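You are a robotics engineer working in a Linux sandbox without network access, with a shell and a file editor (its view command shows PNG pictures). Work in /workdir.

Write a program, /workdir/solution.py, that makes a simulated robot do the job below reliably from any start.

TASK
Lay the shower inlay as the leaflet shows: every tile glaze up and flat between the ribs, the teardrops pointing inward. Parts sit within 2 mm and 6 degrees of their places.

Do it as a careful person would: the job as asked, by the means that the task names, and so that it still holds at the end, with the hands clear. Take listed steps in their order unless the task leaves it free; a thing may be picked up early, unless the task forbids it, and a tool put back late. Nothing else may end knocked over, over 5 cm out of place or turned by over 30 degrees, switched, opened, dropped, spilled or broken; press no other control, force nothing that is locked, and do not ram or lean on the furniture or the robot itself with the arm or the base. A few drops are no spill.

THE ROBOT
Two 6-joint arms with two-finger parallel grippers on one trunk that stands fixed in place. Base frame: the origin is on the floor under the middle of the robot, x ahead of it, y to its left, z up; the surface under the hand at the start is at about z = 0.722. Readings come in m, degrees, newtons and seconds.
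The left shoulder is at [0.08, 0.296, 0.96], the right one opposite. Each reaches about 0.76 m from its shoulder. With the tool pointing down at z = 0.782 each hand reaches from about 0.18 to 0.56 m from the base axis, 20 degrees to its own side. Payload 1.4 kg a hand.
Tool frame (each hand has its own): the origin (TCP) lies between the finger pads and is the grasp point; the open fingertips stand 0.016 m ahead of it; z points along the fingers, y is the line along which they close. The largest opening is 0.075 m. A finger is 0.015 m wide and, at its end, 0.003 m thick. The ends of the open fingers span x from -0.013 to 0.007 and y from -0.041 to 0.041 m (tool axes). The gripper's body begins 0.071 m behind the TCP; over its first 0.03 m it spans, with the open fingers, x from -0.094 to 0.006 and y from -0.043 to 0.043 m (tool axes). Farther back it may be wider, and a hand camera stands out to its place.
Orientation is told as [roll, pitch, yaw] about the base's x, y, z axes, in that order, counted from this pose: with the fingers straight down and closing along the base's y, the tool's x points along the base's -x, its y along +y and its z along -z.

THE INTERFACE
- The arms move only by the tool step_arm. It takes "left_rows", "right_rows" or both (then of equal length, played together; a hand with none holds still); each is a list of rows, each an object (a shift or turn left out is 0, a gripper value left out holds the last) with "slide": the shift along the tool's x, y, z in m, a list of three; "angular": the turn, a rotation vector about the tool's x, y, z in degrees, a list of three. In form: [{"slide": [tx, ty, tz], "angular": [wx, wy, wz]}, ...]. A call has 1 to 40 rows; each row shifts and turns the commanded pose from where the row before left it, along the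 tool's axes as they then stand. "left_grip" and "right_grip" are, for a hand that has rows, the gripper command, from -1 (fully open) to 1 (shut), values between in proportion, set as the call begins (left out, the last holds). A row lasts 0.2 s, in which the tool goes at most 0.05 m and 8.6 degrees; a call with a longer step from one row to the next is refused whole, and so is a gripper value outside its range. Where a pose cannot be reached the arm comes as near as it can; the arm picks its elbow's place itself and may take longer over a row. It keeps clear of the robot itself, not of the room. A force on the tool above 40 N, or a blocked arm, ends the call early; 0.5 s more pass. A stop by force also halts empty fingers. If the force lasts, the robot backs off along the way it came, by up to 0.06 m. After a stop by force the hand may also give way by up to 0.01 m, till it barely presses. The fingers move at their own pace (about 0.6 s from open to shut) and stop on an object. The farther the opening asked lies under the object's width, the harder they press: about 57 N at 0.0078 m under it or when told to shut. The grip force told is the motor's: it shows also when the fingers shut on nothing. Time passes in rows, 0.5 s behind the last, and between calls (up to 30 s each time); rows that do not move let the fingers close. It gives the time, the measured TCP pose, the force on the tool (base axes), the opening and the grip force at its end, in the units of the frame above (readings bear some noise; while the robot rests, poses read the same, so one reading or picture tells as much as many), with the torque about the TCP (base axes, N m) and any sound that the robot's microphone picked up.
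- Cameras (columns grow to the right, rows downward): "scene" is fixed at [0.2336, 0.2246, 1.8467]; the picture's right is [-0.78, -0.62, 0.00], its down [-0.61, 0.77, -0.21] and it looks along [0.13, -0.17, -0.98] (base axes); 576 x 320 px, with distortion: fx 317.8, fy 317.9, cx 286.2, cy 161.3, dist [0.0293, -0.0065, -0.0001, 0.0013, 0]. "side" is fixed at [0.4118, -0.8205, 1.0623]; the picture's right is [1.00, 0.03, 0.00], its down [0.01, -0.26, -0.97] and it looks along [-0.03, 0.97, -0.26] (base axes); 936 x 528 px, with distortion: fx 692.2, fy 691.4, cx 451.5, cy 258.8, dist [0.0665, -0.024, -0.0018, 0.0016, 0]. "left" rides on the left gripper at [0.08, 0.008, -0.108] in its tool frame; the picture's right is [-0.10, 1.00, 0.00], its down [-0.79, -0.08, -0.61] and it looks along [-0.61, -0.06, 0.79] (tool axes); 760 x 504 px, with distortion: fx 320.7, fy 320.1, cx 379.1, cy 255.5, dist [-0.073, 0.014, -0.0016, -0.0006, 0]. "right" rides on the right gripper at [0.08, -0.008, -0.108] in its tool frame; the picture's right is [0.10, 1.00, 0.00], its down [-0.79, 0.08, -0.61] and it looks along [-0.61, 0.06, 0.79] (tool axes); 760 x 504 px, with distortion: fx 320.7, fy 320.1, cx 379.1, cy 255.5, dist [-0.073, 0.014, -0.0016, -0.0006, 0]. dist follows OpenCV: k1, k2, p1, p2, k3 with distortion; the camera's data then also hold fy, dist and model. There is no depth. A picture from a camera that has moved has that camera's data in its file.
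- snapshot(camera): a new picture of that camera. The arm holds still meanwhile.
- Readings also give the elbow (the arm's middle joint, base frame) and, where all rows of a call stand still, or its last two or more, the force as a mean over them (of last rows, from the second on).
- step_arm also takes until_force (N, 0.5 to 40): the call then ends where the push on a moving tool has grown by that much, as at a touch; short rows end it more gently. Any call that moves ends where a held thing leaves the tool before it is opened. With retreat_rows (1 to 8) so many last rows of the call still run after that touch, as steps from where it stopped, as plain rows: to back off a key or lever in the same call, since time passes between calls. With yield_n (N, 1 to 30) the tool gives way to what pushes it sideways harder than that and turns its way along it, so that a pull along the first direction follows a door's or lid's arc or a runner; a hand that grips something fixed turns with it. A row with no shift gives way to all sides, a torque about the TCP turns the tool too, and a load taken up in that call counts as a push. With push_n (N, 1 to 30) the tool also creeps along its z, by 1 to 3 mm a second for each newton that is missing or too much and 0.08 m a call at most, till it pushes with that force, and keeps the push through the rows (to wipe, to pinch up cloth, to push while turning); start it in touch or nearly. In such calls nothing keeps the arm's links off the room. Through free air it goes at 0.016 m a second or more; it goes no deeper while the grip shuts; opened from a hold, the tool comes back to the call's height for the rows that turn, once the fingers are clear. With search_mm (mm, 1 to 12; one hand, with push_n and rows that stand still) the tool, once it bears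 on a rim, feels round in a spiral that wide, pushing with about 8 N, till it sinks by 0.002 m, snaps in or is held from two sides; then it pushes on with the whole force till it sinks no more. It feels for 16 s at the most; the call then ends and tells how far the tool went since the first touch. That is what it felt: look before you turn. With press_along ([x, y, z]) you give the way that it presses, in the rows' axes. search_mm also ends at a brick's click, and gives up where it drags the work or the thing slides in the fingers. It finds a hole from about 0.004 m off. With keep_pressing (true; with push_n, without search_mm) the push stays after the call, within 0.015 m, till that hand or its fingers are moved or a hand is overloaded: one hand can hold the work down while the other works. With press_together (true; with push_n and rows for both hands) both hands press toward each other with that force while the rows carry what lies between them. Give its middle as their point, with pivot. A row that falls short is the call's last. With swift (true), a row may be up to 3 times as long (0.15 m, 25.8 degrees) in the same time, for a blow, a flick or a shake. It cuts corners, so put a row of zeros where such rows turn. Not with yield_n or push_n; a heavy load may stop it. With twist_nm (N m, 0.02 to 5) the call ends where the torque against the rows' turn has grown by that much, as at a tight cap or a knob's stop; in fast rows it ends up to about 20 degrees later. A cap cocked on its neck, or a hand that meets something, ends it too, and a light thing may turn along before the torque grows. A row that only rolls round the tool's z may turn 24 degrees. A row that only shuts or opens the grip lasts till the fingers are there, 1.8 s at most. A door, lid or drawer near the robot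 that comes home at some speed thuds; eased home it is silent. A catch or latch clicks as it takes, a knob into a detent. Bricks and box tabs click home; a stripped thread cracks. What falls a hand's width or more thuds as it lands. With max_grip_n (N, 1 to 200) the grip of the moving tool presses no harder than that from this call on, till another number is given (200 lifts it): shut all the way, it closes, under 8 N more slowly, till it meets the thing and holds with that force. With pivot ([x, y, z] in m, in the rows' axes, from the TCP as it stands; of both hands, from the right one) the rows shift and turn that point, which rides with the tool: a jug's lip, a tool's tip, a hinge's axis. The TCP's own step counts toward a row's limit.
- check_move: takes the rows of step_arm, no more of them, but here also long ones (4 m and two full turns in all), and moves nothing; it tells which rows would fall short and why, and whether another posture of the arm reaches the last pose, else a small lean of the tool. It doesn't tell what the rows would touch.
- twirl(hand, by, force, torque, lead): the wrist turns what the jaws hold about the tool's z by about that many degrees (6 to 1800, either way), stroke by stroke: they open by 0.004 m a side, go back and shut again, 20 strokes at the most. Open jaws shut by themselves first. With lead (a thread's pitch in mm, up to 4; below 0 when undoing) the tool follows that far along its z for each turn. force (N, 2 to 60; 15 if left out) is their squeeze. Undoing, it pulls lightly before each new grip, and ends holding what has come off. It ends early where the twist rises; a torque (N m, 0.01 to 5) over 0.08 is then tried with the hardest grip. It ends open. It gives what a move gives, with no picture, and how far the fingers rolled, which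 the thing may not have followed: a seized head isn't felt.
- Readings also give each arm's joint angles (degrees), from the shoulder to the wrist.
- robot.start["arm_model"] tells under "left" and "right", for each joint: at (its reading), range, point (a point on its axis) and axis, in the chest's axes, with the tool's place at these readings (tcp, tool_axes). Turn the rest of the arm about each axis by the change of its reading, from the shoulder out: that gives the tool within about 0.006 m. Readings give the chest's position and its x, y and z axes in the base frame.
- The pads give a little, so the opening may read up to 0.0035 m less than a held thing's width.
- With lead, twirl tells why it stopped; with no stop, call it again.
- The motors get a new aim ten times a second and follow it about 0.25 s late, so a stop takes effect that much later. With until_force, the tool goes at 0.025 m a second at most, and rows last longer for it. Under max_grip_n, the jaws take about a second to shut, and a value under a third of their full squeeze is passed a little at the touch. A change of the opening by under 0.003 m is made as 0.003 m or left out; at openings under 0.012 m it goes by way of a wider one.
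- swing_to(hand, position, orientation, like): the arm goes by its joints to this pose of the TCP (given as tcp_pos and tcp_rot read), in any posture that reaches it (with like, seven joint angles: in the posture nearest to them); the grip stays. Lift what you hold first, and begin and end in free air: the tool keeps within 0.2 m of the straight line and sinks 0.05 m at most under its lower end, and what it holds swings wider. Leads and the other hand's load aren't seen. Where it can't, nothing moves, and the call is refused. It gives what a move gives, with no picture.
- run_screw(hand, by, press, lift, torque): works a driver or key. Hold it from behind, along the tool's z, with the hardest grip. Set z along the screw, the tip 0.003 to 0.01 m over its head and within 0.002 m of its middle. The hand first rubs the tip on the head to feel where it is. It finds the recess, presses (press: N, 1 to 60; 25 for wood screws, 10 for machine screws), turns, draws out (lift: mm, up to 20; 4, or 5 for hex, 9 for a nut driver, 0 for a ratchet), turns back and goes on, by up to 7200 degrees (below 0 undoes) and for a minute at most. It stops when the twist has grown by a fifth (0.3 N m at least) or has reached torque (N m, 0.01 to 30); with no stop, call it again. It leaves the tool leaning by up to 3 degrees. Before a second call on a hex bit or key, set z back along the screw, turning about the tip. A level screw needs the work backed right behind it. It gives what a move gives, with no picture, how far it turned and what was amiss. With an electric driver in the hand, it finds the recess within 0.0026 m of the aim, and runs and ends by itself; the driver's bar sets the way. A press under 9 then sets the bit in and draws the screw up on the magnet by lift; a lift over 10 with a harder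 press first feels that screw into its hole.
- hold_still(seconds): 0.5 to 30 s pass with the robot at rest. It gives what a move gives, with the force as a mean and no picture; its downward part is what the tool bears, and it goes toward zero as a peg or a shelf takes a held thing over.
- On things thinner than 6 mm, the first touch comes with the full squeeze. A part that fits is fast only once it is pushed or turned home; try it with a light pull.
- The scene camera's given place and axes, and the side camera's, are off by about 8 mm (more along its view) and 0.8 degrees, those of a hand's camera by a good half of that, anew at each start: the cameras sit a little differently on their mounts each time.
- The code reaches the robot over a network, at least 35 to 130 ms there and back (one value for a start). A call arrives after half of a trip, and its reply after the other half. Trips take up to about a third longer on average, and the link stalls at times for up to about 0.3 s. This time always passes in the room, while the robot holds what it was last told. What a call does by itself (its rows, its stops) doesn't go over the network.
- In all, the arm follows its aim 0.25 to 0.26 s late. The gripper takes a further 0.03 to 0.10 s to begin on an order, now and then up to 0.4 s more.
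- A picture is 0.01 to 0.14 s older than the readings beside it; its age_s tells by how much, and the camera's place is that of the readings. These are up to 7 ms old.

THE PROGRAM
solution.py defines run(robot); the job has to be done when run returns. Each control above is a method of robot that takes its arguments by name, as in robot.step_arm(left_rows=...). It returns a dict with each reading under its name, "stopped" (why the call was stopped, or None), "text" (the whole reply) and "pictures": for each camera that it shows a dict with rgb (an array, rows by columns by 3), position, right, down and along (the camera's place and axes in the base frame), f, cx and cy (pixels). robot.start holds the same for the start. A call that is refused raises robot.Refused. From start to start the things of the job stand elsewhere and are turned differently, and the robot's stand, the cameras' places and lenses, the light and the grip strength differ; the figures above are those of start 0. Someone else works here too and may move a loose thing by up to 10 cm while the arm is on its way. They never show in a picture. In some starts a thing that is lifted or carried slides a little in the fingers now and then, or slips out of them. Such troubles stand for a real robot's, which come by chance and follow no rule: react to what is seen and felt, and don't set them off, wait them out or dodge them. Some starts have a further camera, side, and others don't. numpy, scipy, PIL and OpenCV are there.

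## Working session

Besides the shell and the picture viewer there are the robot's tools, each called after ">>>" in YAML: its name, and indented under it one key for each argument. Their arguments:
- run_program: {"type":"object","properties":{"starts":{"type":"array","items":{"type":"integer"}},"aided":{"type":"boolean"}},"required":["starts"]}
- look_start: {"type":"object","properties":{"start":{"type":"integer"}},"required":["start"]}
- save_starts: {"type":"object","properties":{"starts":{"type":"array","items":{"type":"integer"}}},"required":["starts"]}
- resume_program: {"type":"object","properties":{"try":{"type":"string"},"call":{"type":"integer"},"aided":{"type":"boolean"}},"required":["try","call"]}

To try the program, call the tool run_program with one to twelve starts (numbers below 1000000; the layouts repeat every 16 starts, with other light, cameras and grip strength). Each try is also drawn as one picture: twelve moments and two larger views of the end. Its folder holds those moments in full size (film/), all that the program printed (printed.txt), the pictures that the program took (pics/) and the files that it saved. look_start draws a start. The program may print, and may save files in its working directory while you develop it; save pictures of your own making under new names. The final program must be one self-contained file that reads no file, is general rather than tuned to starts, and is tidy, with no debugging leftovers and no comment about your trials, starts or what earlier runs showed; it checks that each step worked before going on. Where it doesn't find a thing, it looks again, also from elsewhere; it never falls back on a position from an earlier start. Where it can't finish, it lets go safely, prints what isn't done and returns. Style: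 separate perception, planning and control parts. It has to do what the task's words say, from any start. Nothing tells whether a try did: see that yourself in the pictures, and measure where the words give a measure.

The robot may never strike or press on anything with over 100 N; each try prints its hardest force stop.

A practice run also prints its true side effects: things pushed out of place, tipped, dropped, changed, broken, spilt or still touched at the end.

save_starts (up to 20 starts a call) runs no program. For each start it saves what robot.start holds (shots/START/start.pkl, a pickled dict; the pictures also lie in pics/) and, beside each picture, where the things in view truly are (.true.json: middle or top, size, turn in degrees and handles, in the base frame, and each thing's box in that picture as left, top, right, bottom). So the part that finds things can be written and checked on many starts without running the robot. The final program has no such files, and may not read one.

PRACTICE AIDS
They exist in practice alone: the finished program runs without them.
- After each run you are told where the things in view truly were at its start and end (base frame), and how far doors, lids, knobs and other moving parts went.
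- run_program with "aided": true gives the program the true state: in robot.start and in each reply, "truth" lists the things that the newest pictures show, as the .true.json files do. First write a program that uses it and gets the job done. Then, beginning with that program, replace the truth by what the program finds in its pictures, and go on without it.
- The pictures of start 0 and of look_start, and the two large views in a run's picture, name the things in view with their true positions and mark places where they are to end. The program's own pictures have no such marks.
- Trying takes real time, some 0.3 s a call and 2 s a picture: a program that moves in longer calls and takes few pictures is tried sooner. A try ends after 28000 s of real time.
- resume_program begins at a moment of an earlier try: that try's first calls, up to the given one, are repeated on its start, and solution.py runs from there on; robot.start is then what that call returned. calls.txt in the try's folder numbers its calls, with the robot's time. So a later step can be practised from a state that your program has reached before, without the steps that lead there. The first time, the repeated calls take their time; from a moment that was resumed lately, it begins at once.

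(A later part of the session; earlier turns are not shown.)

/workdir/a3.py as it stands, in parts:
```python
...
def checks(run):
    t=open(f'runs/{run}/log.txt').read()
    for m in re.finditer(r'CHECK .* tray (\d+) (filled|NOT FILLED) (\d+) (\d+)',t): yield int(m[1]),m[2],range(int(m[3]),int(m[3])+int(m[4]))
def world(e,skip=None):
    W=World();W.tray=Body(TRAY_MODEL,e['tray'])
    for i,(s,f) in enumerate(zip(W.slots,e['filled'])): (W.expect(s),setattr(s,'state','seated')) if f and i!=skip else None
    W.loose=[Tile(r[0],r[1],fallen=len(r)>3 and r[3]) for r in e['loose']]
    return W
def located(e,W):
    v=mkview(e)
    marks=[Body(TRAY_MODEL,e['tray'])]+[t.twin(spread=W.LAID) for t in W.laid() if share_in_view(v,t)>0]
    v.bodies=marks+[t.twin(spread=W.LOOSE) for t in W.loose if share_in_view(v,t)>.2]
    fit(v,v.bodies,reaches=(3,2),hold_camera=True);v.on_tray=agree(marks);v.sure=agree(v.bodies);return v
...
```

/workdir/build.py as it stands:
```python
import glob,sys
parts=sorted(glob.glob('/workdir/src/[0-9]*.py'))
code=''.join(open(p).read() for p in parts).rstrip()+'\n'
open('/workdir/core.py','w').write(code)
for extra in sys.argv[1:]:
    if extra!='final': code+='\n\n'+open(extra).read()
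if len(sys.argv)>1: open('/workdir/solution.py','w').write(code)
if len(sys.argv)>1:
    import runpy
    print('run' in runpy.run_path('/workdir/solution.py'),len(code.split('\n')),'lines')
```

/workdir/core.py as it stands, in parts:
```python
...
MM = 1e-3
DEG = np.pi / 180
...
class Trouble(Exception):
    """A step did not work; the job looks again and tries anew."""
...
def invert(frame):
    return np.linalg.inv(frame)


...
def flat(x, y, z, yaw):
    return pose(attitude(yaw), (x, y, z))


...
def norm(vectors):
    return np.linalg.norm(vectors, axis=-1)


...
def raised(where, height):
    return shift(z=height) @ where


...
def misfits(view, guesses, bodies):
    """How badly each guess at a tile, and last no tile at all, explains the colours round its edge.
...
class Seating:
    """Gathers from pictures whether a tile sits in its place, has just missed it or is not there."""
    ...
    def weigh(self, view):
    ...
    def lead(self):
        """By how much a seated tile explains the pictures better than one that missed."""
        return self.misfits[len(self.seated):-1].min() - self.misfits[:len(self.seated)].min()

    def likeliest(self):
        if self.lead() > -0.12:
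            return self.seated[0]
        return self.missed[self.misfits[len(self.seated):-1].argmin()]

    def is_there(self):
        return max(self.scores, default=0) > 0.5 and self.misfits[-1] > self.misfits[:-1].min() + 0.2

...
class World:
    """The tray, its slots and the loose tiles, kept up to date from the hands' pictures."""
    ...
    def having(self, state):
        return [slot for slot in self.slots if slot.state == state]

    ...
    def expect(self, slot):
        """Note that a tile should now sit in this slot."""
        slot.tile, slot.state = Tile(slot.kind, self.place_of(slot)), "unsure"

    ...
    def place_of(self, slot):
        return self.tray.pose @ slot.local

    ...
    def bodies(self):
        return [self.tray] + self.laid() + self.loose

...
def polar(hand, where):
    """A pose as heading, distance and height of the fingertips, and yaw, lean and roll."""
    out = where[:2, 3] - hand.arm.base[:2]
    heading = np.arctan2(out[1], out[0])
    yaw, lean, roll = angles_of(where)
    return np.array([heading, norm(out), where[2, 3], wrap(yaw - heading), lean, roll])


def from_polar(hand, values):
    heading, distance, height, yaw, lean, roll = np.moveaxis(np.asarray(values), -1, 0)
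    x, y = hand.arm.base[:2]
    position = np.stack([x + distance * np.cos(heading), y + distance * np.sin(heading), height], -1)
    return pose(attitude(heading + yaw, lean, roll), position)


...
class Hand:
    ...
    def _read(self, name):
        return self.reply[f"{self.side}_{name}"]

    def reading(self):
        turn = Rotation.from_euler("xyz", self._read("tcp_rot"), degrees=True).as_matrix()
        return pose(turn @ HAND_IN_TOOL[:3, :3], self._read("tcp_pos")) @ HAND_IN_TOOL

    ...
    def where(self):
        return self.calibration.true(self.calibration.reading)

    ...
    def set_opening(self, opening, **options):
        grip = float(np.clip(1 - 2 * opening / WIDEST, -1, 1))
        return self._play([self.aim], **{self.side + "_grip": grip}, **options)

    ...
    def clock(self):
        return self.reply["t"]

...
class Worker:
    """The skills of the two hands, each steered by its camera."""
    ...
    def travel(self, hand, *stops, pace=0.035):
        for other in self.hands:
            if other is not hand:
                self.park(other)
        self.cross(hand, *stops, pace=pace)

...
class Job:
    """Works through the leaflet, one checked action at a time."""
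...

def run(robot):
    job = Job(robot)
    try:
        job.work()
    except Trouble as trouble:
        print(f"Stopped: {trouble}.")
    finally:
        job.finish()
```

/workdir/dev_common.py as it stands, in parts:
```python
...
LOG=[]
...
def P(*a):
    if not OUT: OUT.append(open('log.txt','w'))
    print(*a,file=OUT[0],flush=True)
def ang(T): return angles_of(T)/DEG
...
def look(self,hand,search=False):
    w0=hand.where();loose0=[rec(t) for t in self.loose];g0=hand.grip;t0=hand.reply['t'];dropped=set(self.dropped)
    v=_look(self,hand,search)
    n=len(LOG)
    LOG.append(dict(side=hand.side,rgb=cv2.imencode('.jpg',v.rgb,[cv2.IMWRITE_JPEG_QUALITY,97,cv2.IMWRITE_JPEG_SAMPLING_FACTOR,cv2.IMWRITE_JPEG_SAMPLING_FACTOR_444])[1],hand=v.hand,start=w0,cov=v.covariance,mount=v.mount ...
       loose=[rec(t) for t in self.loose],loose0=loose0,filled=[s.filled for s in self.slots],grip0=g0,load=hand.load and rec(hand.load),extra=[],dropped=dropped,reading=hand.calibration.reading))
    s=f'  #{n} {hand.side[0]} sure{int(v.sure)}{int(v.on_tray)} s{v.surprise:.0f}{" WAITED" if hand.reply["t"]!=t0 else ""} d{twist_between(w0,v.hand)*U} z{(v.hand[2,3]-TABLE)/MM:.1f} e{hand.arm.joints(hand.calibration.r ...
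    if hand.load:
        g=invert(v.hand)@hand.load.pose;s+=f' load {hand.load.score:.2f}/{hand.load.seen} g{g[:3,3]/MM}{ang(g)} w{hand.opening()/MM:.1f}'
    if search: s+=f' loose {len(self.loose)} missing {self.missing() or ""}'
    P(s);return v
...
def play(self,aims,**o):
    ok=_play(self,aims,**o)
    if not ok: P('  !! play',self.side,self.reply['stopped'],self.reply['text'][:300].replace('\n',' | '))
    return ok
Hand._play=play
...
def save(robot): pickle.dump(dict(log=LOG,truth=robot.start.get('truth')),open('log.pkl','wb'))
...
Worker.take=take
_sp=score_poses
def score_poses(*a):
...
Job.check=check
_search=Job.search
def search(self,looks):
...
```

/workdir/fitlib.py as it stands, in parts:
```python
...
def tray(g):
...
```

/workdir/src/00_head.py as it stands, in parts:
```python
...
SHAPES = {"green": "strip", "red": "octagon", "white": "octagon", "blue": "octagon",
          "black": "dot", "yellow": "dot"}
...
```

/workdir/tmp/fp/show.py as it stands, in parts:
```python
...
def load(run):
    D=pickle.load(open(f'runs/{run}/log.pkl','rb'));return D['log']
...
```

```bash
cd /workdir; cat > b4.py <<'EOF'
from a3 import *
rng=np.random.default_rng(0)
for run in sys.argv[1].split(','):
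    run='017_start'+run;L=load(run);txt=[]
    for si,res,ns in checks(run):
        if res!='filled' or si%2: continue
        W=world(L[ns[0]]);W.expect(W.slots[si]);v=located(L[ns[0]],W)
        em=sorted([s for s in W.slots if s.state=='empty'],key=lambda s:norm((s.local-W.slots[si].local)[:2,3]))
        for s in [s for s in em if SHAPES[s.kind]=='dot'][:1]+[s for s in em if SHAPES[s.kind]!='dot'][:1]:
            S=Seating(s.kind,W.place_of(s),W.bodies());S.weigh(v)
            txt.append(f'{s.kind[:3]} {S.misfits[-1]-S.misfits[:-1].min():.2f}/{max(S.scores,default=-1):.2f}{"THERE" if S.is_there() else ""}')
    print(run,' | '.join(txt))
EOF
python b4.py 0,3 > tmp/o0 2>&1 & python b4.py 9,11 > tmp/o1 2>&1; wait; cat tmp/o0 tmp/o1; python a3.py 0,9 d | cut -c1-100
```

```text
017_start0 yel -0.72/0.08 | whi -0.66/0.37 | bla -0.64/0.48 | red -0.77/0.60 | bla -0.43/0.51 | whi -0.67/0.46 | bla -0.50/0.48 | blu -0.44/0.48 | bla -0.40/0.49 | whi -0.73/0.32 | bla -0.85/0.33 | blu -0.26/0.05 | bla -0.88/0.41 | bla -0.45/0.50 | bla -0.59/0.50
017_start3 yel -0.81/0.22 | whi -0.36/0.38 | bla -0.53/0.36 | red -0.80/0.64 | bla -0.69/0.06 | blu -1.07/0.14 | bla -0.88/0.42 | blu -0.53/0.35 | bla -0.76/0.25 | whi -0.79/0.21 | bla -0.63/0.32 | blu 0.00/0.47 | bla -1.02/0.36 | bla -0.82/0.37 | bla -0.59/0.27 | bla -0.77/0.22
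017_start9 yel -0.90/0.08 | whi -0.75/0.28 | bla -0.73/0.60 | red -0.56/0.29 | bla -0.50/0.48 | blu -0.48/0.36 | bla -0.70/0.78 | blu -0.72/0.54 | bla -0.96/0.27 | blu -0.76/0.20 | bla -0.22/0.62 | blu 0.11/0.32 | bla -0.39/0.04 | blu -0.68/0.11 | bla -0.10/-1.00 | bla -0.64/0.22
017_start11 yel -0.41/0.00 | whi -0.08/-1.00 | bla -0.89/0.36 | whi -0.99/0.06 | bla -0.34/0.70 | blu -0.72/0.55 | bla -0.88/0.48 | blu -0.60/0.29 | bla -0.78/0.22 | blu -0.79/0.22 | bla -0.80/0.24 | blu 0.00/-1.00 | bla -1.01/0.41 | bla -0.69/0.09 | yel -0.99/0.39
0 19 yel fil 288  +0.11/0.73 +0.13/1.62 [1. 1.] 1  
0 17 bla NOT 301  +0.04/0.31 +0.18/0.75 +0.39/1.20 [0.74 0.58 0.71] 1  
0 17 bla NOT 308  +0.04/0.77 +0.15/1.38 +0.32/1.55 [0.77 0.87 0.78] 1  
0 17 bla fil 315  -0.04/0.65 +0.18/1.19 +0.30/1.29 [0.75 1.   0.8 ] 1  
0 14 bla fil 325  -0.03/0.46 +0.33/0.72 +0.48/1.08 [0.52 0.8  0.91] 1  
0 18 yel fil 334  +0.10/1.17 +0.41/1.98 [1. 1.] 1  
0 15 bla fil 345  -0.02/0.89 +0.42/1.53 +0.44/2.24 [0.96 0.87 0.72] 1  
0 16 bla fil 369  +0.10/0.69 +0.07/1.56 [0.83 0.89] 1  
9 17 bla NOT 245  -0.07/0.68 +0.29/1.04 +0.59/1.40 [0.71 0.75 0.93] 1  
9 17 bla fil 253  +0.14/0.64 +0.60/1.27 [0.91 0.94] 1  
9 16 bla fil 266  -0.00/0.62 +0.24/1.40 +0.40/2.01 [0.89 0.6  0.68] 1  
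9 19 yel fil 275  +0.08/1.13 +0.39/2.00 [1.   0.99] 1  
9 15 bla NOT 283  +0.11/0.52 +0.32/0.99 +0.56/1.31 [0.75 0.71 0.89] 1  
9 15 bla fil 290  -0.05/0.82 +0.24/1.59 +0.25/2.24 [0.87 0.95 0.88] 1  
9 18 yel fil 299  +0.10/1.17 +0.43/1.56 [1. 1.] 1  
9 14 bla NOT 310  +0.15/0.53 +0.33/1.30 +0.54/2.11 [0.75 0.72 0.91] 1  
9 14 bla NOT 317  +0.13/0.74 +0.61/1.26 +0.86/1.77 [0.75 0.7  0.79] 1  
9 14 bla fil 323  +0.05/0.84 +0.44/1.18 [0.8  0.98] 1  
```

```bash
cd /workdir; python - <<'EOF'
s=open('dev_common.py').read()
s=s.replace(";dropped=set(self.dropped)",";dropped=set(self.handled)").replace("filled=[s.filled for s in self.slots]","filled=[s.state=='seated' for s in self.slots],perched=[(i,s.tile.pose) for i,s in enumerate(self.slots) if s.state=='perched']")
s=s.replace("""self.reply['text'][:300].replace('\\n',' | '))""","""[l[:200] for l in self.reply['text'].split('\\n') if 'row' in l and not l.startswith('stopped')][:1],self.reading()[:3,3]/MM,np.array(self._read('force')))""")
i=s.index('_sp=score_poses');j=s.index('_search=Job.search')
s=s[:i]+'''_weigh=Seating.weigh
def weigh(self,view):
    _weigh(self,view);self.txt=getattr(self,'txt','')+f' {self.lead():+.2f}/{self.misfits[-1]-self.misfits[:-1].min():.2f}'
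Seating.weigh=weigh
_judge=World.judge
def judge(self,slot,S):
    _judge(self,slot,S);k=S.txt.count('/');r=invert(S.place)@S.likeliest().pose
    P('CHECK',slot,self.slots.index(slot),'filled' if slot.state=='seated' else 'NOT FILLED',len(LOG)-k,k,slot.state,S.txt,np.array(S.scores),*([] if slot.state=='seated' else [r[:3,3]/MM,ang(r)]))
World.judge=judge
_as=World._add_stray
def add_stray(self,t):
    _as(self,t);r=invert(self.tray.pose)@t.pose;P('STRAY',t.kind+'!'*t.fallen,r[:3,3]/MM,ang(r),f'{t.score:.2f}','loose' if t in self.loose else 'perched',len(LOG))
World._add_stray=add_stray
_insp=Job.inspect
def inspect(self):
    _insp(self);P('INSPECT',[self.world.slots.index(s) for s in self.world.having('unsure')])
Job.inspect=inspect
_fm=find_mount
def find_mount(v):
    r=_fm(v);P('MOUNT',round(r[1],2));return r
'''+s[j:]
i=s.index('def run(robot):')
s=s[:i]+'''_run=run
_finish=Job.finish
def finish(self):
    _finish(self);P('EMPTY',[str(s)+s.state for s in self.world.slots if s.state!='seated'],'t',max(h.clock() for h in self.hands))
Job.finish=finish
Job.SECONDS=2600
def run(robot):
    try: _run(robot)
    except Exception: P(traceback.format_exc())
    P('END cpu',round(time.process_time()),'looks',len(LOG))
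    save(robot)
'''
open('dev_common.py','w').write(s)
open('dev_g.py','w').write('''
FAULT=dict(rng=None,n=0)
_sd=Worker.set_down
def set_down(self,plan):
    hand,tile=plan.hand,plan.hand.load
    if FAULT['rng'] is None: FAULT['rng']=np.random.default_rng(int(abs(hand.robot.start['left_tcp_pos'][1])*1e4))
    rng=FAULT['rng'];u=rng.random();key=(tile.kind,)
    if plan.slot and FAULT['n']<9 and FAULT.get(tile.kind,0)<2 and u<(.45 if tile.shape!='strip' else .3):
        FAULT['n']+=1;FAULT[tile.kind]=FAULT.get(tile.kind,0)+1
        if rng.random()<.33 and tile.shape!='strip':
            goal=plan.goal;a=rng.uniform(0,6.28);d=rng.uniform(2,6)*MM
            plan.goal=goal@flat(d*np.cos(a),d*np.sin(a),4.5*MM,rng.normal(0,5)*DEG);P('FAULT offset',tile.kind,(invert(goal)@plan.goal)[:2,3]/MM,ang(invert(goal)@plan.goal)[0])
            try: return _sd(self,plan)
            finally: plan.goal=goal
        end=raised(plan.goal,30*MM)@invert(hand.grip);a,b=polar(hand,raised(hand.where(),45*MM)),polar(hand,end)
        f=rng.uniform(.15,1);self.travel(hand,from_polar(hand,a+f*(b-a)),pace=.025)
        r=invert(self.world.tray.pose)@hand.where()@hand.grip;P('FAULT drop',tile.kind,r[:3,3]/MM,ang(r))
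        hand.set_opening(tile.width+8*MM);hand.set_opening(0)
        raise Trouble('injected slip')
    return _sd(self,plan)
Worker.set_down=set_down
''')
EOF
python build.py dev_common.py dev_g.py; python -m pyflakes core.py 2>/dev/null | head
```

```text
True 2597 lines
```

>>> run_program:
  starts: [2,3,4,7,9,12]
  aided: true

```text
start 2: the program ran to its end; ended at 2645 s after 1214 calls; force stops 0; side effects: none; picture: runs/019_start2/film.png
truly, at the start (base frame, m): teardrop tile middle [0.315, -0.192, 0.727], turned -179.0 degrees; white octagon tile middle [0.536, -0.096, 0.727], turned 18.0 degrees; white octagon tile middle [0.398, 0.371, 0.727], turned -89.0 degrees; teardrop tile middle [0.265, 0.261, 0.727], turned 100.0 degrees; white octagon tile middle [0.272, -0.108, 0.727], turned -88.0 degrees; red octagon tile middle [0.545, -0.206, 0.727], turned -84.0 degrees; red octagon tile middle [0.285, 0.348, 0.727], turned -177.0 degrees; white octagon tile middle [0.424, -0.105, 0.727], turned -99.0 degrees; teardrop tile middle [0.472, 0.255, 0.727], turned 1.0 degrees; white octagon tile middle [0.384, 0.284, 0.727], turned -100.0 degrees; white octagon tile middle [0.529, 0.39, 0.727], turned -92.0 degrees; teardrop tile middle [0.449, -0.206, 0.727], turned -89.0 degrees; black dot tile middle [0.374, -0.23, 0.727], turned -109.0 degrees; yellow dot tile middle [0.47, 0.383, 0.727], turned -17.0 degrees; black dot tile middle [0.384, -0.287, 0.727], turned -120.0 degrees; black dot tile middle [0.459, 0.479, 0.727], turned -64.0 degrees
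truly, at the end (base frame, m): teardrop tile middle [0.315, -0.192, 0.727], turned -179.0 degrees; white octagon tile middle [0.401, -0.053, 0.738], turned -2.0 degrees; white octagon tile middle [0.343, 0.062, 0.739], turned -90.0 degrees; teardrop tile middle [0.265, 0.261, 0.727], turned 100.0 degrees; white octagon tile middle [0.457, 0.005, 0.739], turned -135.0 degrees; red octagon tile middle [0.462, -0.059, 0.727], turned -59.0 degrees; red octagon tile middle [0.4, 0.062, 0.739], turned 135.0 degrees; white octagon tile middle [0.424, -0.105, 0.727], turned -99.0 degrees; teardrop tile middle [0.472, 0.255, 0.727], turned 1.0 degrees; white octagon tile middle [0.343, 0.119, 0.739], turned -90.0 degrees; white octagon tile middle [0.457, 0.119, 0.739], turned 90.0 degrees; teardrop tile middle [0.449, -0.206, 0.727], turned -89.0 degrees; black dot tile middle [0.374, -0.23, 0.727], turned -109.0 degrees; yellow dot tile middle [0.47, 0.383, 0.727], turned -17.0 degrees; black dot tile middle [0.384, -0.287, 0.727], turned -120.0 degrees; black dot tile middle [0.459, 0.479, 0.727], turned -64.0 degrees
Not done: red tile at (0, 28) mm in the tray (empty).
Not done: white tile at (0, 86) mm in the tray (empty).
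Not done: white tile at (0, -86) mm in the tray (unsure).
Not done: white tile at (57, -28) mm in the tray (unsure).
Not done: blue tile at (57, 86) mm in the tray (empty).
Not done: blue tile at (57, -86) mm in the tray (empty).
Not done: blue tile at (-57, 86) mm in the tray (empty).
Not done: blue tile at (-57, -86) mm in the tray (empty).
Not done: black tile at (28, 57) mm in the tray (empty).
Not done: black tile at (28, -57) mm in the tray (empty).
Not done: black tile at (-28, 57) mm in the tray (empty).
Not done: black tile at (-28, -57) mm in the tray (empty).
Not done: yellow tile at (28, 0) mm in the tray (empty).
Not done: yellow tile at (-28, 0) mm in the tray (empty).

start 3: the program ran to its end; ended at 2623 s after 1266 calls; force stops 0; side effects: none; picture: runs/019_start3/film.png
truly, at the start (base frame, m): teardrop tile middle [0.26, -0.304, 0.727], turned -47.0 degrees; white octagon tile middle [0.521, -0.102, 0.727], turned -60.0 degrees; white octagon tile middle [0.332, 0.296, 0.727], turned -79.0 degrees; teardrop tile middle [0.237, 0.179, 0.727], turned 112.0 degrees; white octagon tile middle [0.23, -0.215, 0.727], turned -94.0 degrees; red octagon tile middle [0.507, -0.312, 0.727], turned -129.0 degrees; red octagon tile middle [0.232, 0.27, 0.727], turned -109.0 degrees; white octagon tile middle [0.448, -0.223, 0.727], turned -66.0 degrees; teardrop tile middle [0.546, 0.132, 0.727], turned 152.0 degrees; white octagon tile middle [0.404, 0.165, 0.727], turned -77.0 degrees; white octagon tile middle [0.424, 0.262, 0.727], turned -102.0 degrees; teardrop tile middle [0.318, -0.206, 0.727], turned -103.0 degrees; black dot tile middle [0.42, -0.337, 0.727], turned -51.0 degrees; yellow dot tile middle [0.385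, 0.367, 0.727], turned -54.0 degrees; black dot tile middle [0.209, -0.397, 0.727], turned -64.0 degrees; black dot tile middle [0.302, 0.383, 0.727], turned -99.0 degrees
truly, at the end (base frame, m): teardrop tile middle [0.26, -0.304, 0.727], turned -47.0 degrees; white octagon tile middle [0.407, -0.039, 0.739], turned -90.0 degrees; white octagon tile middle [0.35, 0.076, 0.739], turned -90.0 degrees; teardrop tile middle [0.237, 0.179, 0.727], turned 112.0 degrees; white octagon tile middle [0.35, -0.157, 0.727], turned -90.0 degrees; red octagon tile middle [0.35, 0.018, 0.739], turned -138.0 degrees; red octagon tile middle [0.349, -0.038, 0.739], turned -135.0 degrees; white octagon tile middle [0.407, -0.096, 0.739], turned -44.0 degrees; teardrop tile middle [0.546, 0.132, 0.727], turned 152.0 degrees; white octagon tile middle [0.293, -0.039, 0.739], turned -90.0 degrees; white octagon tile middle [0.293, 0.018, 0.739], turned -91.0 degrees; teardrop tile middle [0.318, -0.206, 0.727], turned -103.0 degrees; black dot tile middle [0.42, -0.337, 0.727], turned -51.0 degrees; yellow dot tile middle [0.385, 0.367, 0.727], turned -54.0 degrees; black dot tile middle [0.209, -0.397, 0.727], turned -64.0 degrees; black dot tile middle [0.302, 0.383, 0.727], turned -99.0 degrees
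Not done: green tile at (94, 0) mm in the tray (unsure).
Not done: red tile at (0, -28) mm in the tray (unsure).
Not done: white tile at (0, -86) mm in the tray (empty).
Not done: white tile at (-57, -28) mm in the tray (unsure).
Not done: blue tile at (57, 86) mm in the tray (empty).
Not done: blue tile at (57, -86) mm in the tray (empty).
Not done: blue tile at (-57, 86) mm in the tray (empty).
Not done: blue tile at (-57, -86) mm in the tray (empty).
Not done: black tile at (28, 57) mm in the tray (empty).
Not done: black tile at (28, -57) mm in the tray (empty).
Not done: black tile at (-28, 57) mm in the tray (empty).
Not done: black tile at (-28, -57) mm in the tray (empty).
Not done: yellow tile at (28, 0) mm in the tray (empty).
Not done: yellow tile at (-28, 0) mm in the tray (empty).

start 4: the program ran to its end; ended at 2692 s after 1015 calls; force stops 0; side effects: none; picture: runs/019_start4/film.png
truly, at the start (base frame, m): teardrop tile middle [0.281, -0.165, 0.727], turned -178.0 degrees; white octagon tile middle [0.477, -0.042, 0.727], turned -103.0 degrees; white octagon tile middle [0.409, 0.445, 0.727], turned -89.0 degrees; teardrop tile middle [0.298, 0.318, 0.727], turned 57.0 degrees; white octagon tile middle [0.265, -0.086, 0.727], turned -100.0 degrees; red octagon tile middle [0.502, -0.148, 0.727], turned -88.0 degrees; red octagon tile middle [0.32, 0.428, 0.727], turned 150.0 degrees; white octagon tile middle [0.365, -0.033, 0.727], turned -83.0 degrees; teardrop tile middle [0.495, 0.317, 0.727], turned -161.0 degrees; white octagon tile middle [0.383, 0.34, 0.727], turned -80.0 degrees; white octagon tile middle [0.531, 0.418, 0.727], turned -96.0 degrees; teardrop tile middle [0.377, -0.149, 0.727], turned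 19.0 degrees; black dot tile middle [0.374, -0.261, 0.727], turned -76.0 degrees; yellow dot tile middle [0.473, 0.451, 0.727], turned -108.0 degrees; black dot tile middle [0.423, -0.26, 0.727], turned -108.0 degrees; black dot tile middle [0.483, 0.507, 0.727], turned 22.0 degrees
truly, at the end (base frame, m): teardrop tile middle [0.281, -0.165, 0.727], turned -178.0 degrees; white octagon tile middle [0.396, 0.053, 0.752], turned -91.0 degrees; white octagon tile middle [0.457, 0.169, 0.739], turned -135.0 degrees; teardrop tile middle [0.298, 0.318, 0.727], turned 57.0 degrees; white octagon tile middle [0.343, 0.112, 0.739], turned -135.0 degrees; red octagon tile middle [0.427, 0.068, 0.743], turned -85.0 degrees; red octagon tile middle [0.4, 0.226, 0.739], turned 90.0 degrees; white octagon tile middle [0.457, 0.226, 0.739], turned -90.0 degrees; teardrop tile middle [0.495, 0.317, 0.727], turned -161.0 degrees; white octagon tile middle [0.383, 0.34, 0.727], turned -80.0 degrees; white octagon tile middle [0.343, 0.226, 0.739], turned -90.0 degrees; teardrop tile middle [0.377, -0.149, 0.727], turned 19.0 degrees; black dot tile middle [0.374, -0.261, 0.727], turned -76.0 degrees; yellow dot tile middle [0.473, 0.451, 0.727], turned -108.0 degrees; black dot tile middle [0.423, -0.26, 0.727], turned -108.0 degrees; black dot tile middle [0.483, 0.507, 0.727], turned 22.0 degrees
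Not done: green tile at (94, 0) mm in the tray (empty).
Not done: green tile at (-94, 0) mm in the tray (empty).
Not done: red tile at (0, -28) mm in the tray (empty).
Not done: white tile at (0, 86) mm in the tray (empty).
Not done: white tile at (0, -86) mm in the tray (empty).
Not done: white tile at (-57, -28) mm in the tray (unsure).
Not done: blue tile at (57, 86) mm in the tray (empty).
Not done: blue tile at (57, -86) mm in the tray (empty).
Not done: blue tile at (-57, 86) mm in the tray (empty).
Not done: blue tile at (-57, -86) mm in the tray (empty).
Not done: black tile at (28, 57) mm in the tray (empty).
Not done: black tile at (28, -57) mm in the tray (empty).
Not done: black tile at (-28, 57) mm in the tray (empty).
Not done: black tile at (-28, -57) mm in the tray (empty).
Not done: yellow tile at (28, 0) mm in the tray (empty).
Not done: yellow tile at (-28, 0) mm in the tray (empty).

start 7: the program ran to its end; ended at 2632 s after 1029 calls; force stops 0; side effects: none; picture: runs/019_start7/film.png
truly, at the start (base frame, m): teardrop tile middle [0.35, -0.211, 0.727], turned -162.0 degrees; white octagon tile middle [0.538, -0.085, 0.727], turned 134.0 degrees; white octagon tile middle [0.449, 0.388, 0.727], turned 45.0 degrees; teardrop tile middle [0.341, 0.274, 0.727], turned 105.0 degrees; white octagon tile middle [0.35, -0.092, 0.727], turned -66.0 degrees; red octagon tile middle [0.636, -0.138, 0.727], turned -126.0 degrees; red octagon tile middle [0.324, 0.392, 0.727], turned -78.0 degrees; white octagon tile middle [0.443, -0.081, 0.727], turned -79.0 degrees; teardrop tile middle [0.535, 0.267, 0.727], turned -116.0 degrees; white octagon tile middle [0.441, 0.282, 0.727], turned -82.0 degrees; white octagon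 tile middle [0.56, 0.392, 0.727], turned 30.0 degrees; teardrop tile middle [0.458, -0.199, 0.727], turned -93.0 degrees; black dot tile middle [0.551, -0.302, 0.727], turned -83.0 degrees; yellow dot tile middle [0.522, 0.496, 0.727], turned -57.0 degrees; black dot tile middle [0.399, -0.289, 0.727], turned -102.0 degrees; black dot tile middle [0.455, 0.487, 0.727], turned -115.0 degrees
truly, at the end (base frame, m): teardrop tile middle [0.35, -0.211, 0.727], turned -162.0 degrees; white octagon tile middle [0.538, -0.085, 0.727], turned 134.0 degrees; white octagon tile middle [0.449, 0.231, 0.748], turned 3.0 degrees; teardrop tile middle [0.341, 0.274, 0.727], turned 105.0 degrees; white octagon tile middle [0.507, 0.176, 0.739], turned -45.0 degrees; red octagon tile middle [0.51, 0.009, 0.744], turned -135.0 degrees; red octagon tile middle [0.434, 0.24, 0.734], turned -95.0 degrees; white octagon tile middle [0.443, -0.081, 0.727], turned -79.0 degrees; teardrop tile middle [0.535, 0.267, 0.727], turned -116.0 degrees; white octagon tile middle [0.441, 0.282, 0.727], turned -82.0 degrees; white octagon tile middle [0.56, 0.392, 0.727], turned 30.0 degrees; teardrop tile middle [0.458, -0.199, 0.727], turned -93.0 degrees; black dot tile middle [0.551, -0.303, 0.727], turned -83.0 degrees; yellow dot tile middle [0.522, 0.496, 0.727], turned -57.0 degrees; black dot tile middle [0.399, -0.289, 0.727], turned -102.0 degrees; black dot tile middle [0.455, 0.487, 0.727], turned -115.0 degrees
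Not done: green tile at (94, 0) mm in the tray (empty).
Not done: green tile at (-94, 0) mm in the tray (empty).
Not done: red tile at (0, 28) mm in the tray (empty).
Not done: red tile at (0, -28) mm in the tray (empty).
Not done: white tile at (0, 86) mm in the tray (empty).
Not done: white tile at (0, -86) mm in the tray (empty).
Not done: white tile at (57, -28) mm in the tray (empty).
Not done: white tile at (-57, 28) mm in the tray (empty).
Not done: white tile at (-57, -28) mm in the tray (empty).
Not done: blue tile at (57, 86) mm in the tray (empty).
Not done: blue tile at (57, -86) mm in the tray (empty).
Not done: blue tile at (-57, 86) mm in the tray (empty).
Not done: blue tile at (-57, -86) mm in the tray (empty).
Not done: black tile at (28, 57) mm in the tray (empty).
Not done: black tile at (28, -57) mm in the tray (empty).
Not done: black tile at (-28, 57) mm in the tray (empty).
Not done: black tile at (-28, -57) mm in the tray (empty).
Not done: yellow tile at (28, 0) mm in the tray (empty).
Not done: yellow tile at (-28, 0) mm in the tray (empty).

start 9: the program ran to its end; ended at 2694 s after 2068 calls; force stops 11, the hardest at 52 N; side effects: none; picture: runs/019_start9/film.png
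truly, at the start (base frame, m): teardrop tile middle [0.227, -0.229, 0.727], turned -180.0 degrees; white octagon tile middle [0.529, -0.036, 0.727], turned -62.0 degrees; white octagon tile middle [0.339, 0.34, 0.727], turned -82.0 degrees; teardrop tile middle [0.215, 0.222, 0.727], turned 98.0 degrees; white octagon tile middle [0.243, -0.141, 0.727], turned -98.0 degrees; red octagon tile middle [0.457, -0.144, 0.727], turned -102.0 degrees; red octagon tile middle [0.242, 0.324, 0.727], turned -107.0 degrees; white octagon tile middle [0.348, -0.146, 0.727], turned -98.0 degrees; teardrop tile middle [0.448, 0.242, 0.727], turned -175.0 degrees; white octagon tile middle [0.325, 0.226, 0.727], turned -160.0 degrees; white octagon tile middle [0.442, 0.34, 0.727], turned -103.0 degrees; teardrop tile middle [0.474, -0.243, 0.727], turned -92.0 degrees; black dot tile middle [0.362, -0.274, 0.727], turned -50.0 degrees; yellow dot tile middle [0.381, 0.41, 0.727], turned -96.0 degrees; black dot tile middle [0.234, -0.337, 0.727], turned -77.0 degrees; black dot tile middle [0.418, 0.445, 0.727], turned -89.0 degrees
truly, at the end (base frame, m): teardrop tile middle [0.227, -0.229, 0.727], turned -180.0 degrees; white octagon tile middle [0.529, -0.036, 0.727], turned -62.0 degrees; white octagon tile middle [0.339, 0.34, 0.727], turned -82.0 degrees; teardrop tile middle [0.215, 0.222, 0.727], turned 98.0 degrees; white octagon tile middle [0.243, -0.141, 0.727], turned -98.0 degrees; red octagon tile middle [0.457, -0.144, 0.727], turned -102.0 degrees; red octagon tile middle [0.242, 0.324, 0.727], turned -107.0 degrees; white octagon tile middle [0.348, -0.146, 0.727], turned -98.0 degrees; teardrop tile middle [0.448, 0.242, 0.727], turned -175.0 degrees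; white octagon tile middle [0.325, 0.226, 0.727], turned -160.0 degrees; white octagon tile middle [0.442, 0.34, 0.727], turned -103.0 degrees; teardrop tile middle [0.474, -0.243, 0.727], turned -92.0 degrees; black dot tile middle [0.362, -0.274, 0.727], turned -50.0 degrees; yellow dot tile middle [0.381, 0.41, 0.727], turned -96.0 degrees; black dot tile middle [0.234, -0.337, 0.727], turned -77.0 degrees; black dot tile middle [0.418, 0.445, 0.727], turned -89.0 degrees
Not done: green tile at (94, 0) mm in the tray (empty).
Not done: green tile at (-94, 0) mm in the tray (empty).
Not done: red tile at (0, 28) mm in the tray (empty).
Not done: red tile at (0, -28) mm in the tray (empty).
Not done: white tile at (0, 86) mm in the tray (empty).
Not done: white tile at (0, -86) mm in the tray (empty).
Not done: white tile at (57, 28) mm in the tray (empty).
Not done: white tile at (57, -28) mm in the tray (empty).
Not done: white tile at (-57, 28) mm in the tray (empty).
Not done: white tile at (-57, -28) mm in the tray (empty).
Not done: blue tile at (57, 86) mm in the tray (empty).
Not done: blue tile at (57, -86) mm in the tray (empty).
Not done: blue tile at (-57, 86) mm in the tray (empty).
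Not done: blue tile at (-57, -86) mm in the tray (empty).
Not done: black tile at (28, 57) mm in the tray (empty).
Not done: black tile at (28, -57) mm in the tray (empty).
Not done: black tile at (-28, 57) mm in the tray (empty).
Not done: black tile at (-28, -57) mm in the tray (empty).
Not done: yellow tile at (28, 0) mm in the tray (empty).
Not done: yellow tile at (-28, 0) mm in the tray (empty).

start 12: the program ran to its end; ended at 2613 s after 1218 calls; force stops 0; side effects: none; picture: runs/019_start12/film.png
truly, at the start (base frame, m): teardrop tile middle [0.266, -0.347, 0.727], turned -174.0 degrees; white octagon tile middle [0.475, -0.248, 0.727], turned -80.0 degrees; white octagon tile middle [0.348, 0.244, 0.727], turned -83.0 degrees; teardrop tile middle [0.24, 0.123, 0.727], turned 55.0 degrees; white octagon tile middle [0.281, -0.233, 0.727], turned -83.0 degrees; red octagon tile middle [0.459, -0.33, 0.727], turned -88.0 degrees; red octagon tile middle [0.212, 0.239, 0.727], turned -96.0 degrees; white octagon tile middle [0.369, -0.23, 0.727], turned 17.0 degrees; teardrop tile middle [0.423, 0.126, 0.727], turned -166.0 degrees; white octagon tile middle [0.337, 0.159, 0.727], turned -88.0 degrees; white octagon tile middle [0.439, 0.205, 0.727], turned -98.0 degrees; teardrop tile middle [0.369, -0.35, 0.727], turned 142.0 degrees; black dot tile middle [0.31, -0.428, 0.727], turned -74.0 degrees; yellow dot tile middle [0.468, 0.333, 0.727], turned -114.0 degrees; black dot tile middle [0.2, -0.281, 0.727], turned -136.0 degrees; black dot tile middle [0.358, 0.313, 0.727], turned 36.0 degrees
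truly, at the end (base frame, m): teardrop tile middle [0.407, 0.025, 0.739], turned -135.0 degrees; white octagon tile middle [0.407, -0.089, 0.739], turned -89.0 degrees; white octagon tile middle [0.293, -0.032, 0.739], turned -90.0 degrees; teardrop tile middle [0.294, -0.147, 0.739], turned 45.0 degrees; white octagon tile middle [0.294, -0.089, 0.739], turned -90.0 degrees; red octagon tile middle [0.351, -0.089, 0.739], turned -90.0 degrees; red octagon tile middle [0.35, -0.032, 0.739], turned -180.0 degrees; white octagon tile middle [0.35, -0.146, 0.739], turned 0.0 degrees; teardrop tile middle [0.293, 0.025, 0.739], turned -44.0 degrees; white octagon tile middle [0.407, -0.032, 0.739], turned -92.0 degrees; white octagon tile middle [0.35, 0.025, 0.739], turned -89.0 degrees; teardrop tile middle [0.407, -0.146, 0.739], turned 135.0 degrees; black dot tile middle [0.322, -0.003, 0.739], turned -43.0 degrees; yellow dot tile middle [0.379, -0.059, 0.741], turned -129.0 degrees; black dot tile middle [0.322, -0.117, 0.739], turned -135.0 degrees; black dot tile middle [0.406, 0.121, 0.727], turned -64.0 degrees
Not done: black tile at (28, 57) mm in the tray (empty).
```

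```bash
cd /workdir; cat > ev.py <<'EOF'
import sys,re
run=sys.argv[1];lo,hi=(int(sys.argv[2]),int(sys.argv[3])) if len(sys.argv)>3 else (0,9999)
n=0;last=None;rep=0;out=[]
for l in open(f'runs/{run}/log.txt'):
    m=re.match(r'  #(\d+)',l)
    if m: n=int(m[1]);continue
    if not lo<=n<=hi or l.startswith(('    adj','  steer True','  took','LOOSE','MOUNT','EMPTY')): continue
    l=re.sub(r'\s+',' ',l.strip());l=re.sub(r'(\d+\.\d)\d+',r'\1',l) if not l.startswith('CHECK') else l
    l=l.replace(' mm in the tray','').replace(' tile at','').replace('[ ','[').replace('TROUBLE','!').replace('PLAN ','')
    l=re.sub(r' [\d.]+s t (\d+)\.\d',r' t\1',l)
    key=l[:22]
    if key==last and not l.startswith(('take','drag','CHECK')): rep+=1;continue
    if rep: out[-1]+=f' x{rep+1}'
    last,rep=key,0;out.append(f'{n} {l[:150]}')
print('\n'.join(out))
EOF
python ev.py 019_start2 | head -70
```

```text
8 TRAY 0.3 0.1 -2.8 missing set() looks 9
8 take green left 2.1 [582.3 202.9 722. ] [67.6 -0. 0. ] grasp [0. -5. -8.] [-81.3 -0.1 8.5] 27.2 green (94, 0) t76
19 CHECK green (94, 0) 0 filled 18 2 seated +0.04/0.29 +0.76/1.52 [0.97 1. ]
19 take green left 1.0 [585.5 260.4 722. ] [67.6 -0. 0. ] grasp [180. -10. 0.] [52. -0. 9.5] 27.2 green (-94, 0) t131
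20 ! the tile is not where it was
20 take green right 4.0 [623.6 -130.1 722. ] [-94.1 -0. 0. ] grasp [180. -5. -21.] [66.3 1.1 6.7] 23.2 green (-94, 0) t92
31 steer False z 1.2 err [0.4 -1.3 3.1] [-0.1 -0.2 -0.2]
31 ! the tile did not come to its place
42 steer False z 1.2 err [0.2 0.2 3.6 ] [0.1 0.1 0.1]
42 ! the tile did not come to its place
42 FAULT drop green [-93.5 0.0 38.0] [-89.8 0.3 0.0]
42 ! injected slip
48 NO ['green (94, 0)', 'green (-94, 0)'] [] 0.0s
48 ! no tile can be had
51 STRAY green [-92.1 -57.4 7.0] [92.2 -4.0 -7.2 ] 0.9 loose 52
52 take green left 1.2 [303.9 48.7 741.4] [89.3 -4.0 -7.2 ] grasp [180. -10. 0.] [67. -0. 9.5] 27.2 green (-94, 0) t331
66 steer False z 1.2 err [0.6 -0.1 2.0] [0.1 0.5 -0.4]
66 ! the tile did not come to its place
66 FAULT drop green [-93.4 -0.8 48.7] [90.1 0.5 -0.1]
66 ! injected slip
71 STRAY green [-95.2 19.1 4.8] [89.0 4.2 -1.5] 0.9 loose 72
72 take green left 1.1 [304.6 125.3 739.2] [86.1 4.2 -1.5] grasp [180. -10. 0.] [52. -0. 9.5] 27.2 green (-94, 0) t430
84 steer False z 1.2 err [0.0 -1.4 3.8] [0.0 0.9 -0.8]
84 ! the tile did not come to its place
93 steer False z 1.2 err [-0.0 -0.7 3.2] [-0.0 0.6 -0.4]
93 ! the tile did not come to its place
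100 steer False z 1.2 err [0.5 -0.5 2.9] [-0.0 0.4 -0.6]
100 ! the tile did not come to its place
105 take green left 0.6 [558.3 220.6 722. ] [90.0 -0. 0. ] grasp [180. -5. 0.] [51.3 -0. 9.5] 27.2 green (-94, 0) t506
115 CHECK green (-94, 0) 1 filled 114 2 seated +0.15/0.30 +0.36/1.62 [0.87 0.98]
115 take red left 0.2 [297.5 365.8 722. ] [0.5 -0. 0. ] grasp [45. -10. 0.] [-4. -4. 5.] 67.0 red (0, 28) t538
118 FAULT drop red [-57.8 200.2 32.6] [1.8 0.3 -0.0]
118 ! injected slip
118 take red right 1.1 [532.4 -143.8 722. ] [2.9 -0. 0. ] grasp [-90. -0. 0.] [0. 4.3 5. ] 67.0 red (0, -28) t424
121 FAULT drop red [59.9 -89.6 29.5 ] [31.6 -0.0 -0.2]
121 ! injected slip
127 take red right 1.2 [453.5 -50.4 722. ] [28.6 -0. 0. ] grasp [-90. -15. 0.] [0. 6.2 5. ] 67.0 red (0, -28) t626
128 ! the tile is not where it was
130 STRAY red [-66.1 199.8 -7.0] [43.1 6.3 -9.2] 1.0 loose 131
134 take red left 0.8 [342.8 304.3 727.3] [40.2 6.3 -9.2] grasp [45. 5. 0.] [-2.3 -2.3 5. ] 67.0 red (0, -28) t675
146 CHECK red (0, -28) 3 filled 144 3 seated +0.01/2.09 +0.08/3.28 +0.30/5.10 [1. 0.99 0.97]
152 NO ['red (0, 28)', 'red (0, -28)'] [] 0.0s
152 ! no tile can be had
158 NO ['red (0, 28)', 'red (0, -28)'] [] 0.0s
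158 ! no tile can be had
164 NO ['red (0, 28)', 'red (0, -28)'] [] 0.0s
164 ! no tile can be had
170 NO ['red (0, 28)', 'red (0, -28)'] [] 0.0s
170 ! no tile can be had
176 NO ['red (0, 28)', 'red (0, -28)'] [] 0.0s
176 ! no tile can be had
182 NO ['red (0, 28)', 'red (0, -28)'] [] 0.0s
182 ! no tile can be had
185 take red right 2.1 [453.2 -50.3 722. ] [28.3 -0. 0. ] grasp [45. 25. 0.] [-0.6 -0.6 5. ] 61.0 red (0, 28) t1038
186 ! the tile is not where it was
192 NO ['red (0, 28)', 'red (0, -28)'] [] 0.0s
192 ! no tile can be had
198 NO ['red (0, 28)', 'red (0, -28)'] [] 0.0s
198 ! no tile can be had
204 NO ['red (0, 28)', 'red (0, -28)'] [] 0.0s
204 ! no tile can be had
210 take white left 0.3 [391.8 295.9 722. ] [32.2 -0. 0. ] grasp [-45. -10. 0.] [-4. 4. 5.] 67.0 white (-57, 28) t1280
213 FAULT drop white [-30.7 89.5 33.0] [40.8 0.2 -0.2 ]
213 ! injected slip
219 take white left 0.6 [263.9 -33.2 722. ] [-0.5 -0. 0. ] grasp [45. -5. 0.] [-3.5 -3.5 5. ] 67.0 white (0, -86) t1339
220 ! the tile is not where it was
226 take white left 0.5 [409.9 382.0 722. ] [-1.0 -0. 0. ] grasp [-0. -5. 0.] [-5. 0. 5.] 67.0 white (-57, -28) t1398
233 CHECK white (-57, -28) 9 filled 233 1 seated +0.33/1.49 [1.]
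239 take white left 0.4 [264.0 -32.7 722. ] [-0.6 -0. 0. ] grasp [45. -5. 0.] [-3.5 -3.5 5. ] 67.0 white (-57, 28) t1457
240 ! the tile is not where it was
```

```bash
cd /workdir; grep LOOSE runs/019_start2/log.txt | tr '\n' ';' | sed 's/LOOSE //g'; echo; awk '/#21 /,/#32 /' runs/019_start2/log.txt | cut -c1-200 | tail -24; python show.py 019_start2 127,128,185,186,220,240 f
```

```text
red 0.528 -0.2002 1.6 0.81;black 0.5622 -0.2657 65.7 1.09;green 0.5856 0.2604 67.6 0.73;green 0.5823 0.2029 67.7 0.51;yellow 0.3587 0.478 8.9 0.45;blue 0.2726 0.2786 97.2 0.39;white 0.3923 0.2966 32.1 0.28;red 0.2975 0.3653 -0.0 0.4;blue 0.4788 0.2633 -2.3 0.39;white 0.5431 0.3951 -5.1 0.31;white 0.4111 0.3827 -1.4 0.3;yellow 0.4841 0.3908 -20.3 0.29;black 0.4776 0.4868 23.5 0.29;black 0.3675 -0.2167 56.5 0.3;black 0.3602 -0.1595 68.0 0.28;green 0.6236 -0.1302 -94.2 0.39;white 0.2638 -0.0323 -0.3 0.55;blue 0.4365 -0.139 -91.5 0.27;white 0.5278 -0.0336 15.8 0.41;blue 0.3036 -0.1176 177.9 0.43;white 0.4158 -0.0373 33.4 0.34;red 0.5318 -0.143 3.0 0.3;black 0.5664 -0.2081 65.8 0.33;
    adjust [ -0.33   0.29  -0.06  -0.2   -0.06 -17.69] lag [-0.11 -0.05  1.69] F [ 1.  -0.3  1.8]
  #23 r sure10 s3 d[ 0.24  0.05  0.05  0.26 -0.13  0.15] z6.3 e21
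  took 13.4 45.0 grip [70.64  0.   -5.14] [179.97  -6.2    0.26]
  #24 r sure11 s5 d[-0.03 -0.16 -0.09  1.94 -1.71  0.81] z51.1 e75 load 0.83/83 g[69.27  0.25 -5.04][179.73  -6.07   0.28] w13.4
    adjust [  0.    -0.     0.06  -1.44   3.55 -10.2 ] lag [ 1.12 -0.7   0.03] F [-0.9 -0.8 -0.4]
  #25 r sure11 s1 d[ 0.1  -0.05 -0.06  1.7  -0.17  0.28] z41.5 e75 load 0.96/84 g[69.27  0.25 -5.04][179.73  -6.07   0.28] w13.4
    adjust [ 0.    0.    0.05 -1.21  0.38  0.  ] lag [ 0.94 -0.68 -0.97] F [-0.1  0.1 -0.5]
  #26 r sure11 s0 d[ 0.1  -0.07 -0.02  1.36  0.31  0.24] z40.7 e76 load 0.88/84 g[69.27  0.25 -5.04][179.73  -6.07   0.28] w13.4
  steer True z 13.0 err [-0.08 -0.02  0.28] [-0.02  0.51  0.51]
    adjust [ 0.    0.    0.04 -0.3  -0.02 -9.77] lag [ 1.73 -0.35  0.8 ] F [-0.7 -1.  -1.3]
  #27 r sure11 s0 d[ 0.07 -0.03  0.07  0.95  0.2  -0.12] z32.5 e76 load 0.90/84 g[69.27  0.25 -5.04][179.73  -6.07   0.28] w13.4
    adjust [ 0.    0.    0.04 -0.37 -0.12 -1.97] lag [ 1.6  -0.33  0.27] F [-0.1  0.3 -0.7]
  #28 r sure11 s1 d[ 0.04 -0.02 -0.    1.17 -0.13  0.18] z30.3 e76 load 0.90/84 g[69.27  0.25 -5.04][179.73  -6.07   0.28] w13.4
  steer True z 3.0 err [ 0.18 -0.01 -0.  ] [-0.06  0.56  0.46]
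    adjust [ 0.04  0.04 -0.   -0.13 -8.82 -0.24] lag [ 1.69  2.7  -0.64] F [0.5 3.3 0.5]
  #29 r sure11 s8 d[ 0.24 -0.04  0.28 -0.04  1.97  0.07] z29.4 e78 load 0.97/84 g[69.27  0.25 -5.04][179.73  -6.07   0.28] w13.4
  steer True z 3.0 err [-0.47 -0.73 -1.39] [ 0.05 -0.49  0.79]
    adjust [-3.75  0.69 -0.02  0.69  0.89 -2.88] lag [0.8  1.35 3.51] F [-2.   1.   7.5]
  #30 r sure11 s5 d[ 0.09 -0.21  0.12  0.74  1.22  0.53] z29.4 e73 load 0.98/84 g[69.27  0.25 -5.04][179.73  -6.07   0.28] w13.4
    adjust [ 0.    0.    0.1   0.9  -0.04 -3.07] lag [0.1  1.56 6.09] F [-0.6  2.1 11.9]
  #31 r sure11 s3 d[ 0.04 -0.06  0.02  0.89  0.5   0.13] z29.3 e73 load 0.98/84 g[69.27  0.25 -5.04][179.73  -6.07   0.28] w13.4
  steer False z 1.2 err [ 0.44 -1.37  3.17] [-0.16 -0.24 -0.25]
TROUBLE the tile did not come to its place
  #32 r sure11 s0 d[ 0.04 -0.03  0.03  1.12  0.35 -0.06] z50.0 e75 load 0.88/84 g[69.27  0.25 -5.04][179.73  -6.07   0.28] w13.4
```

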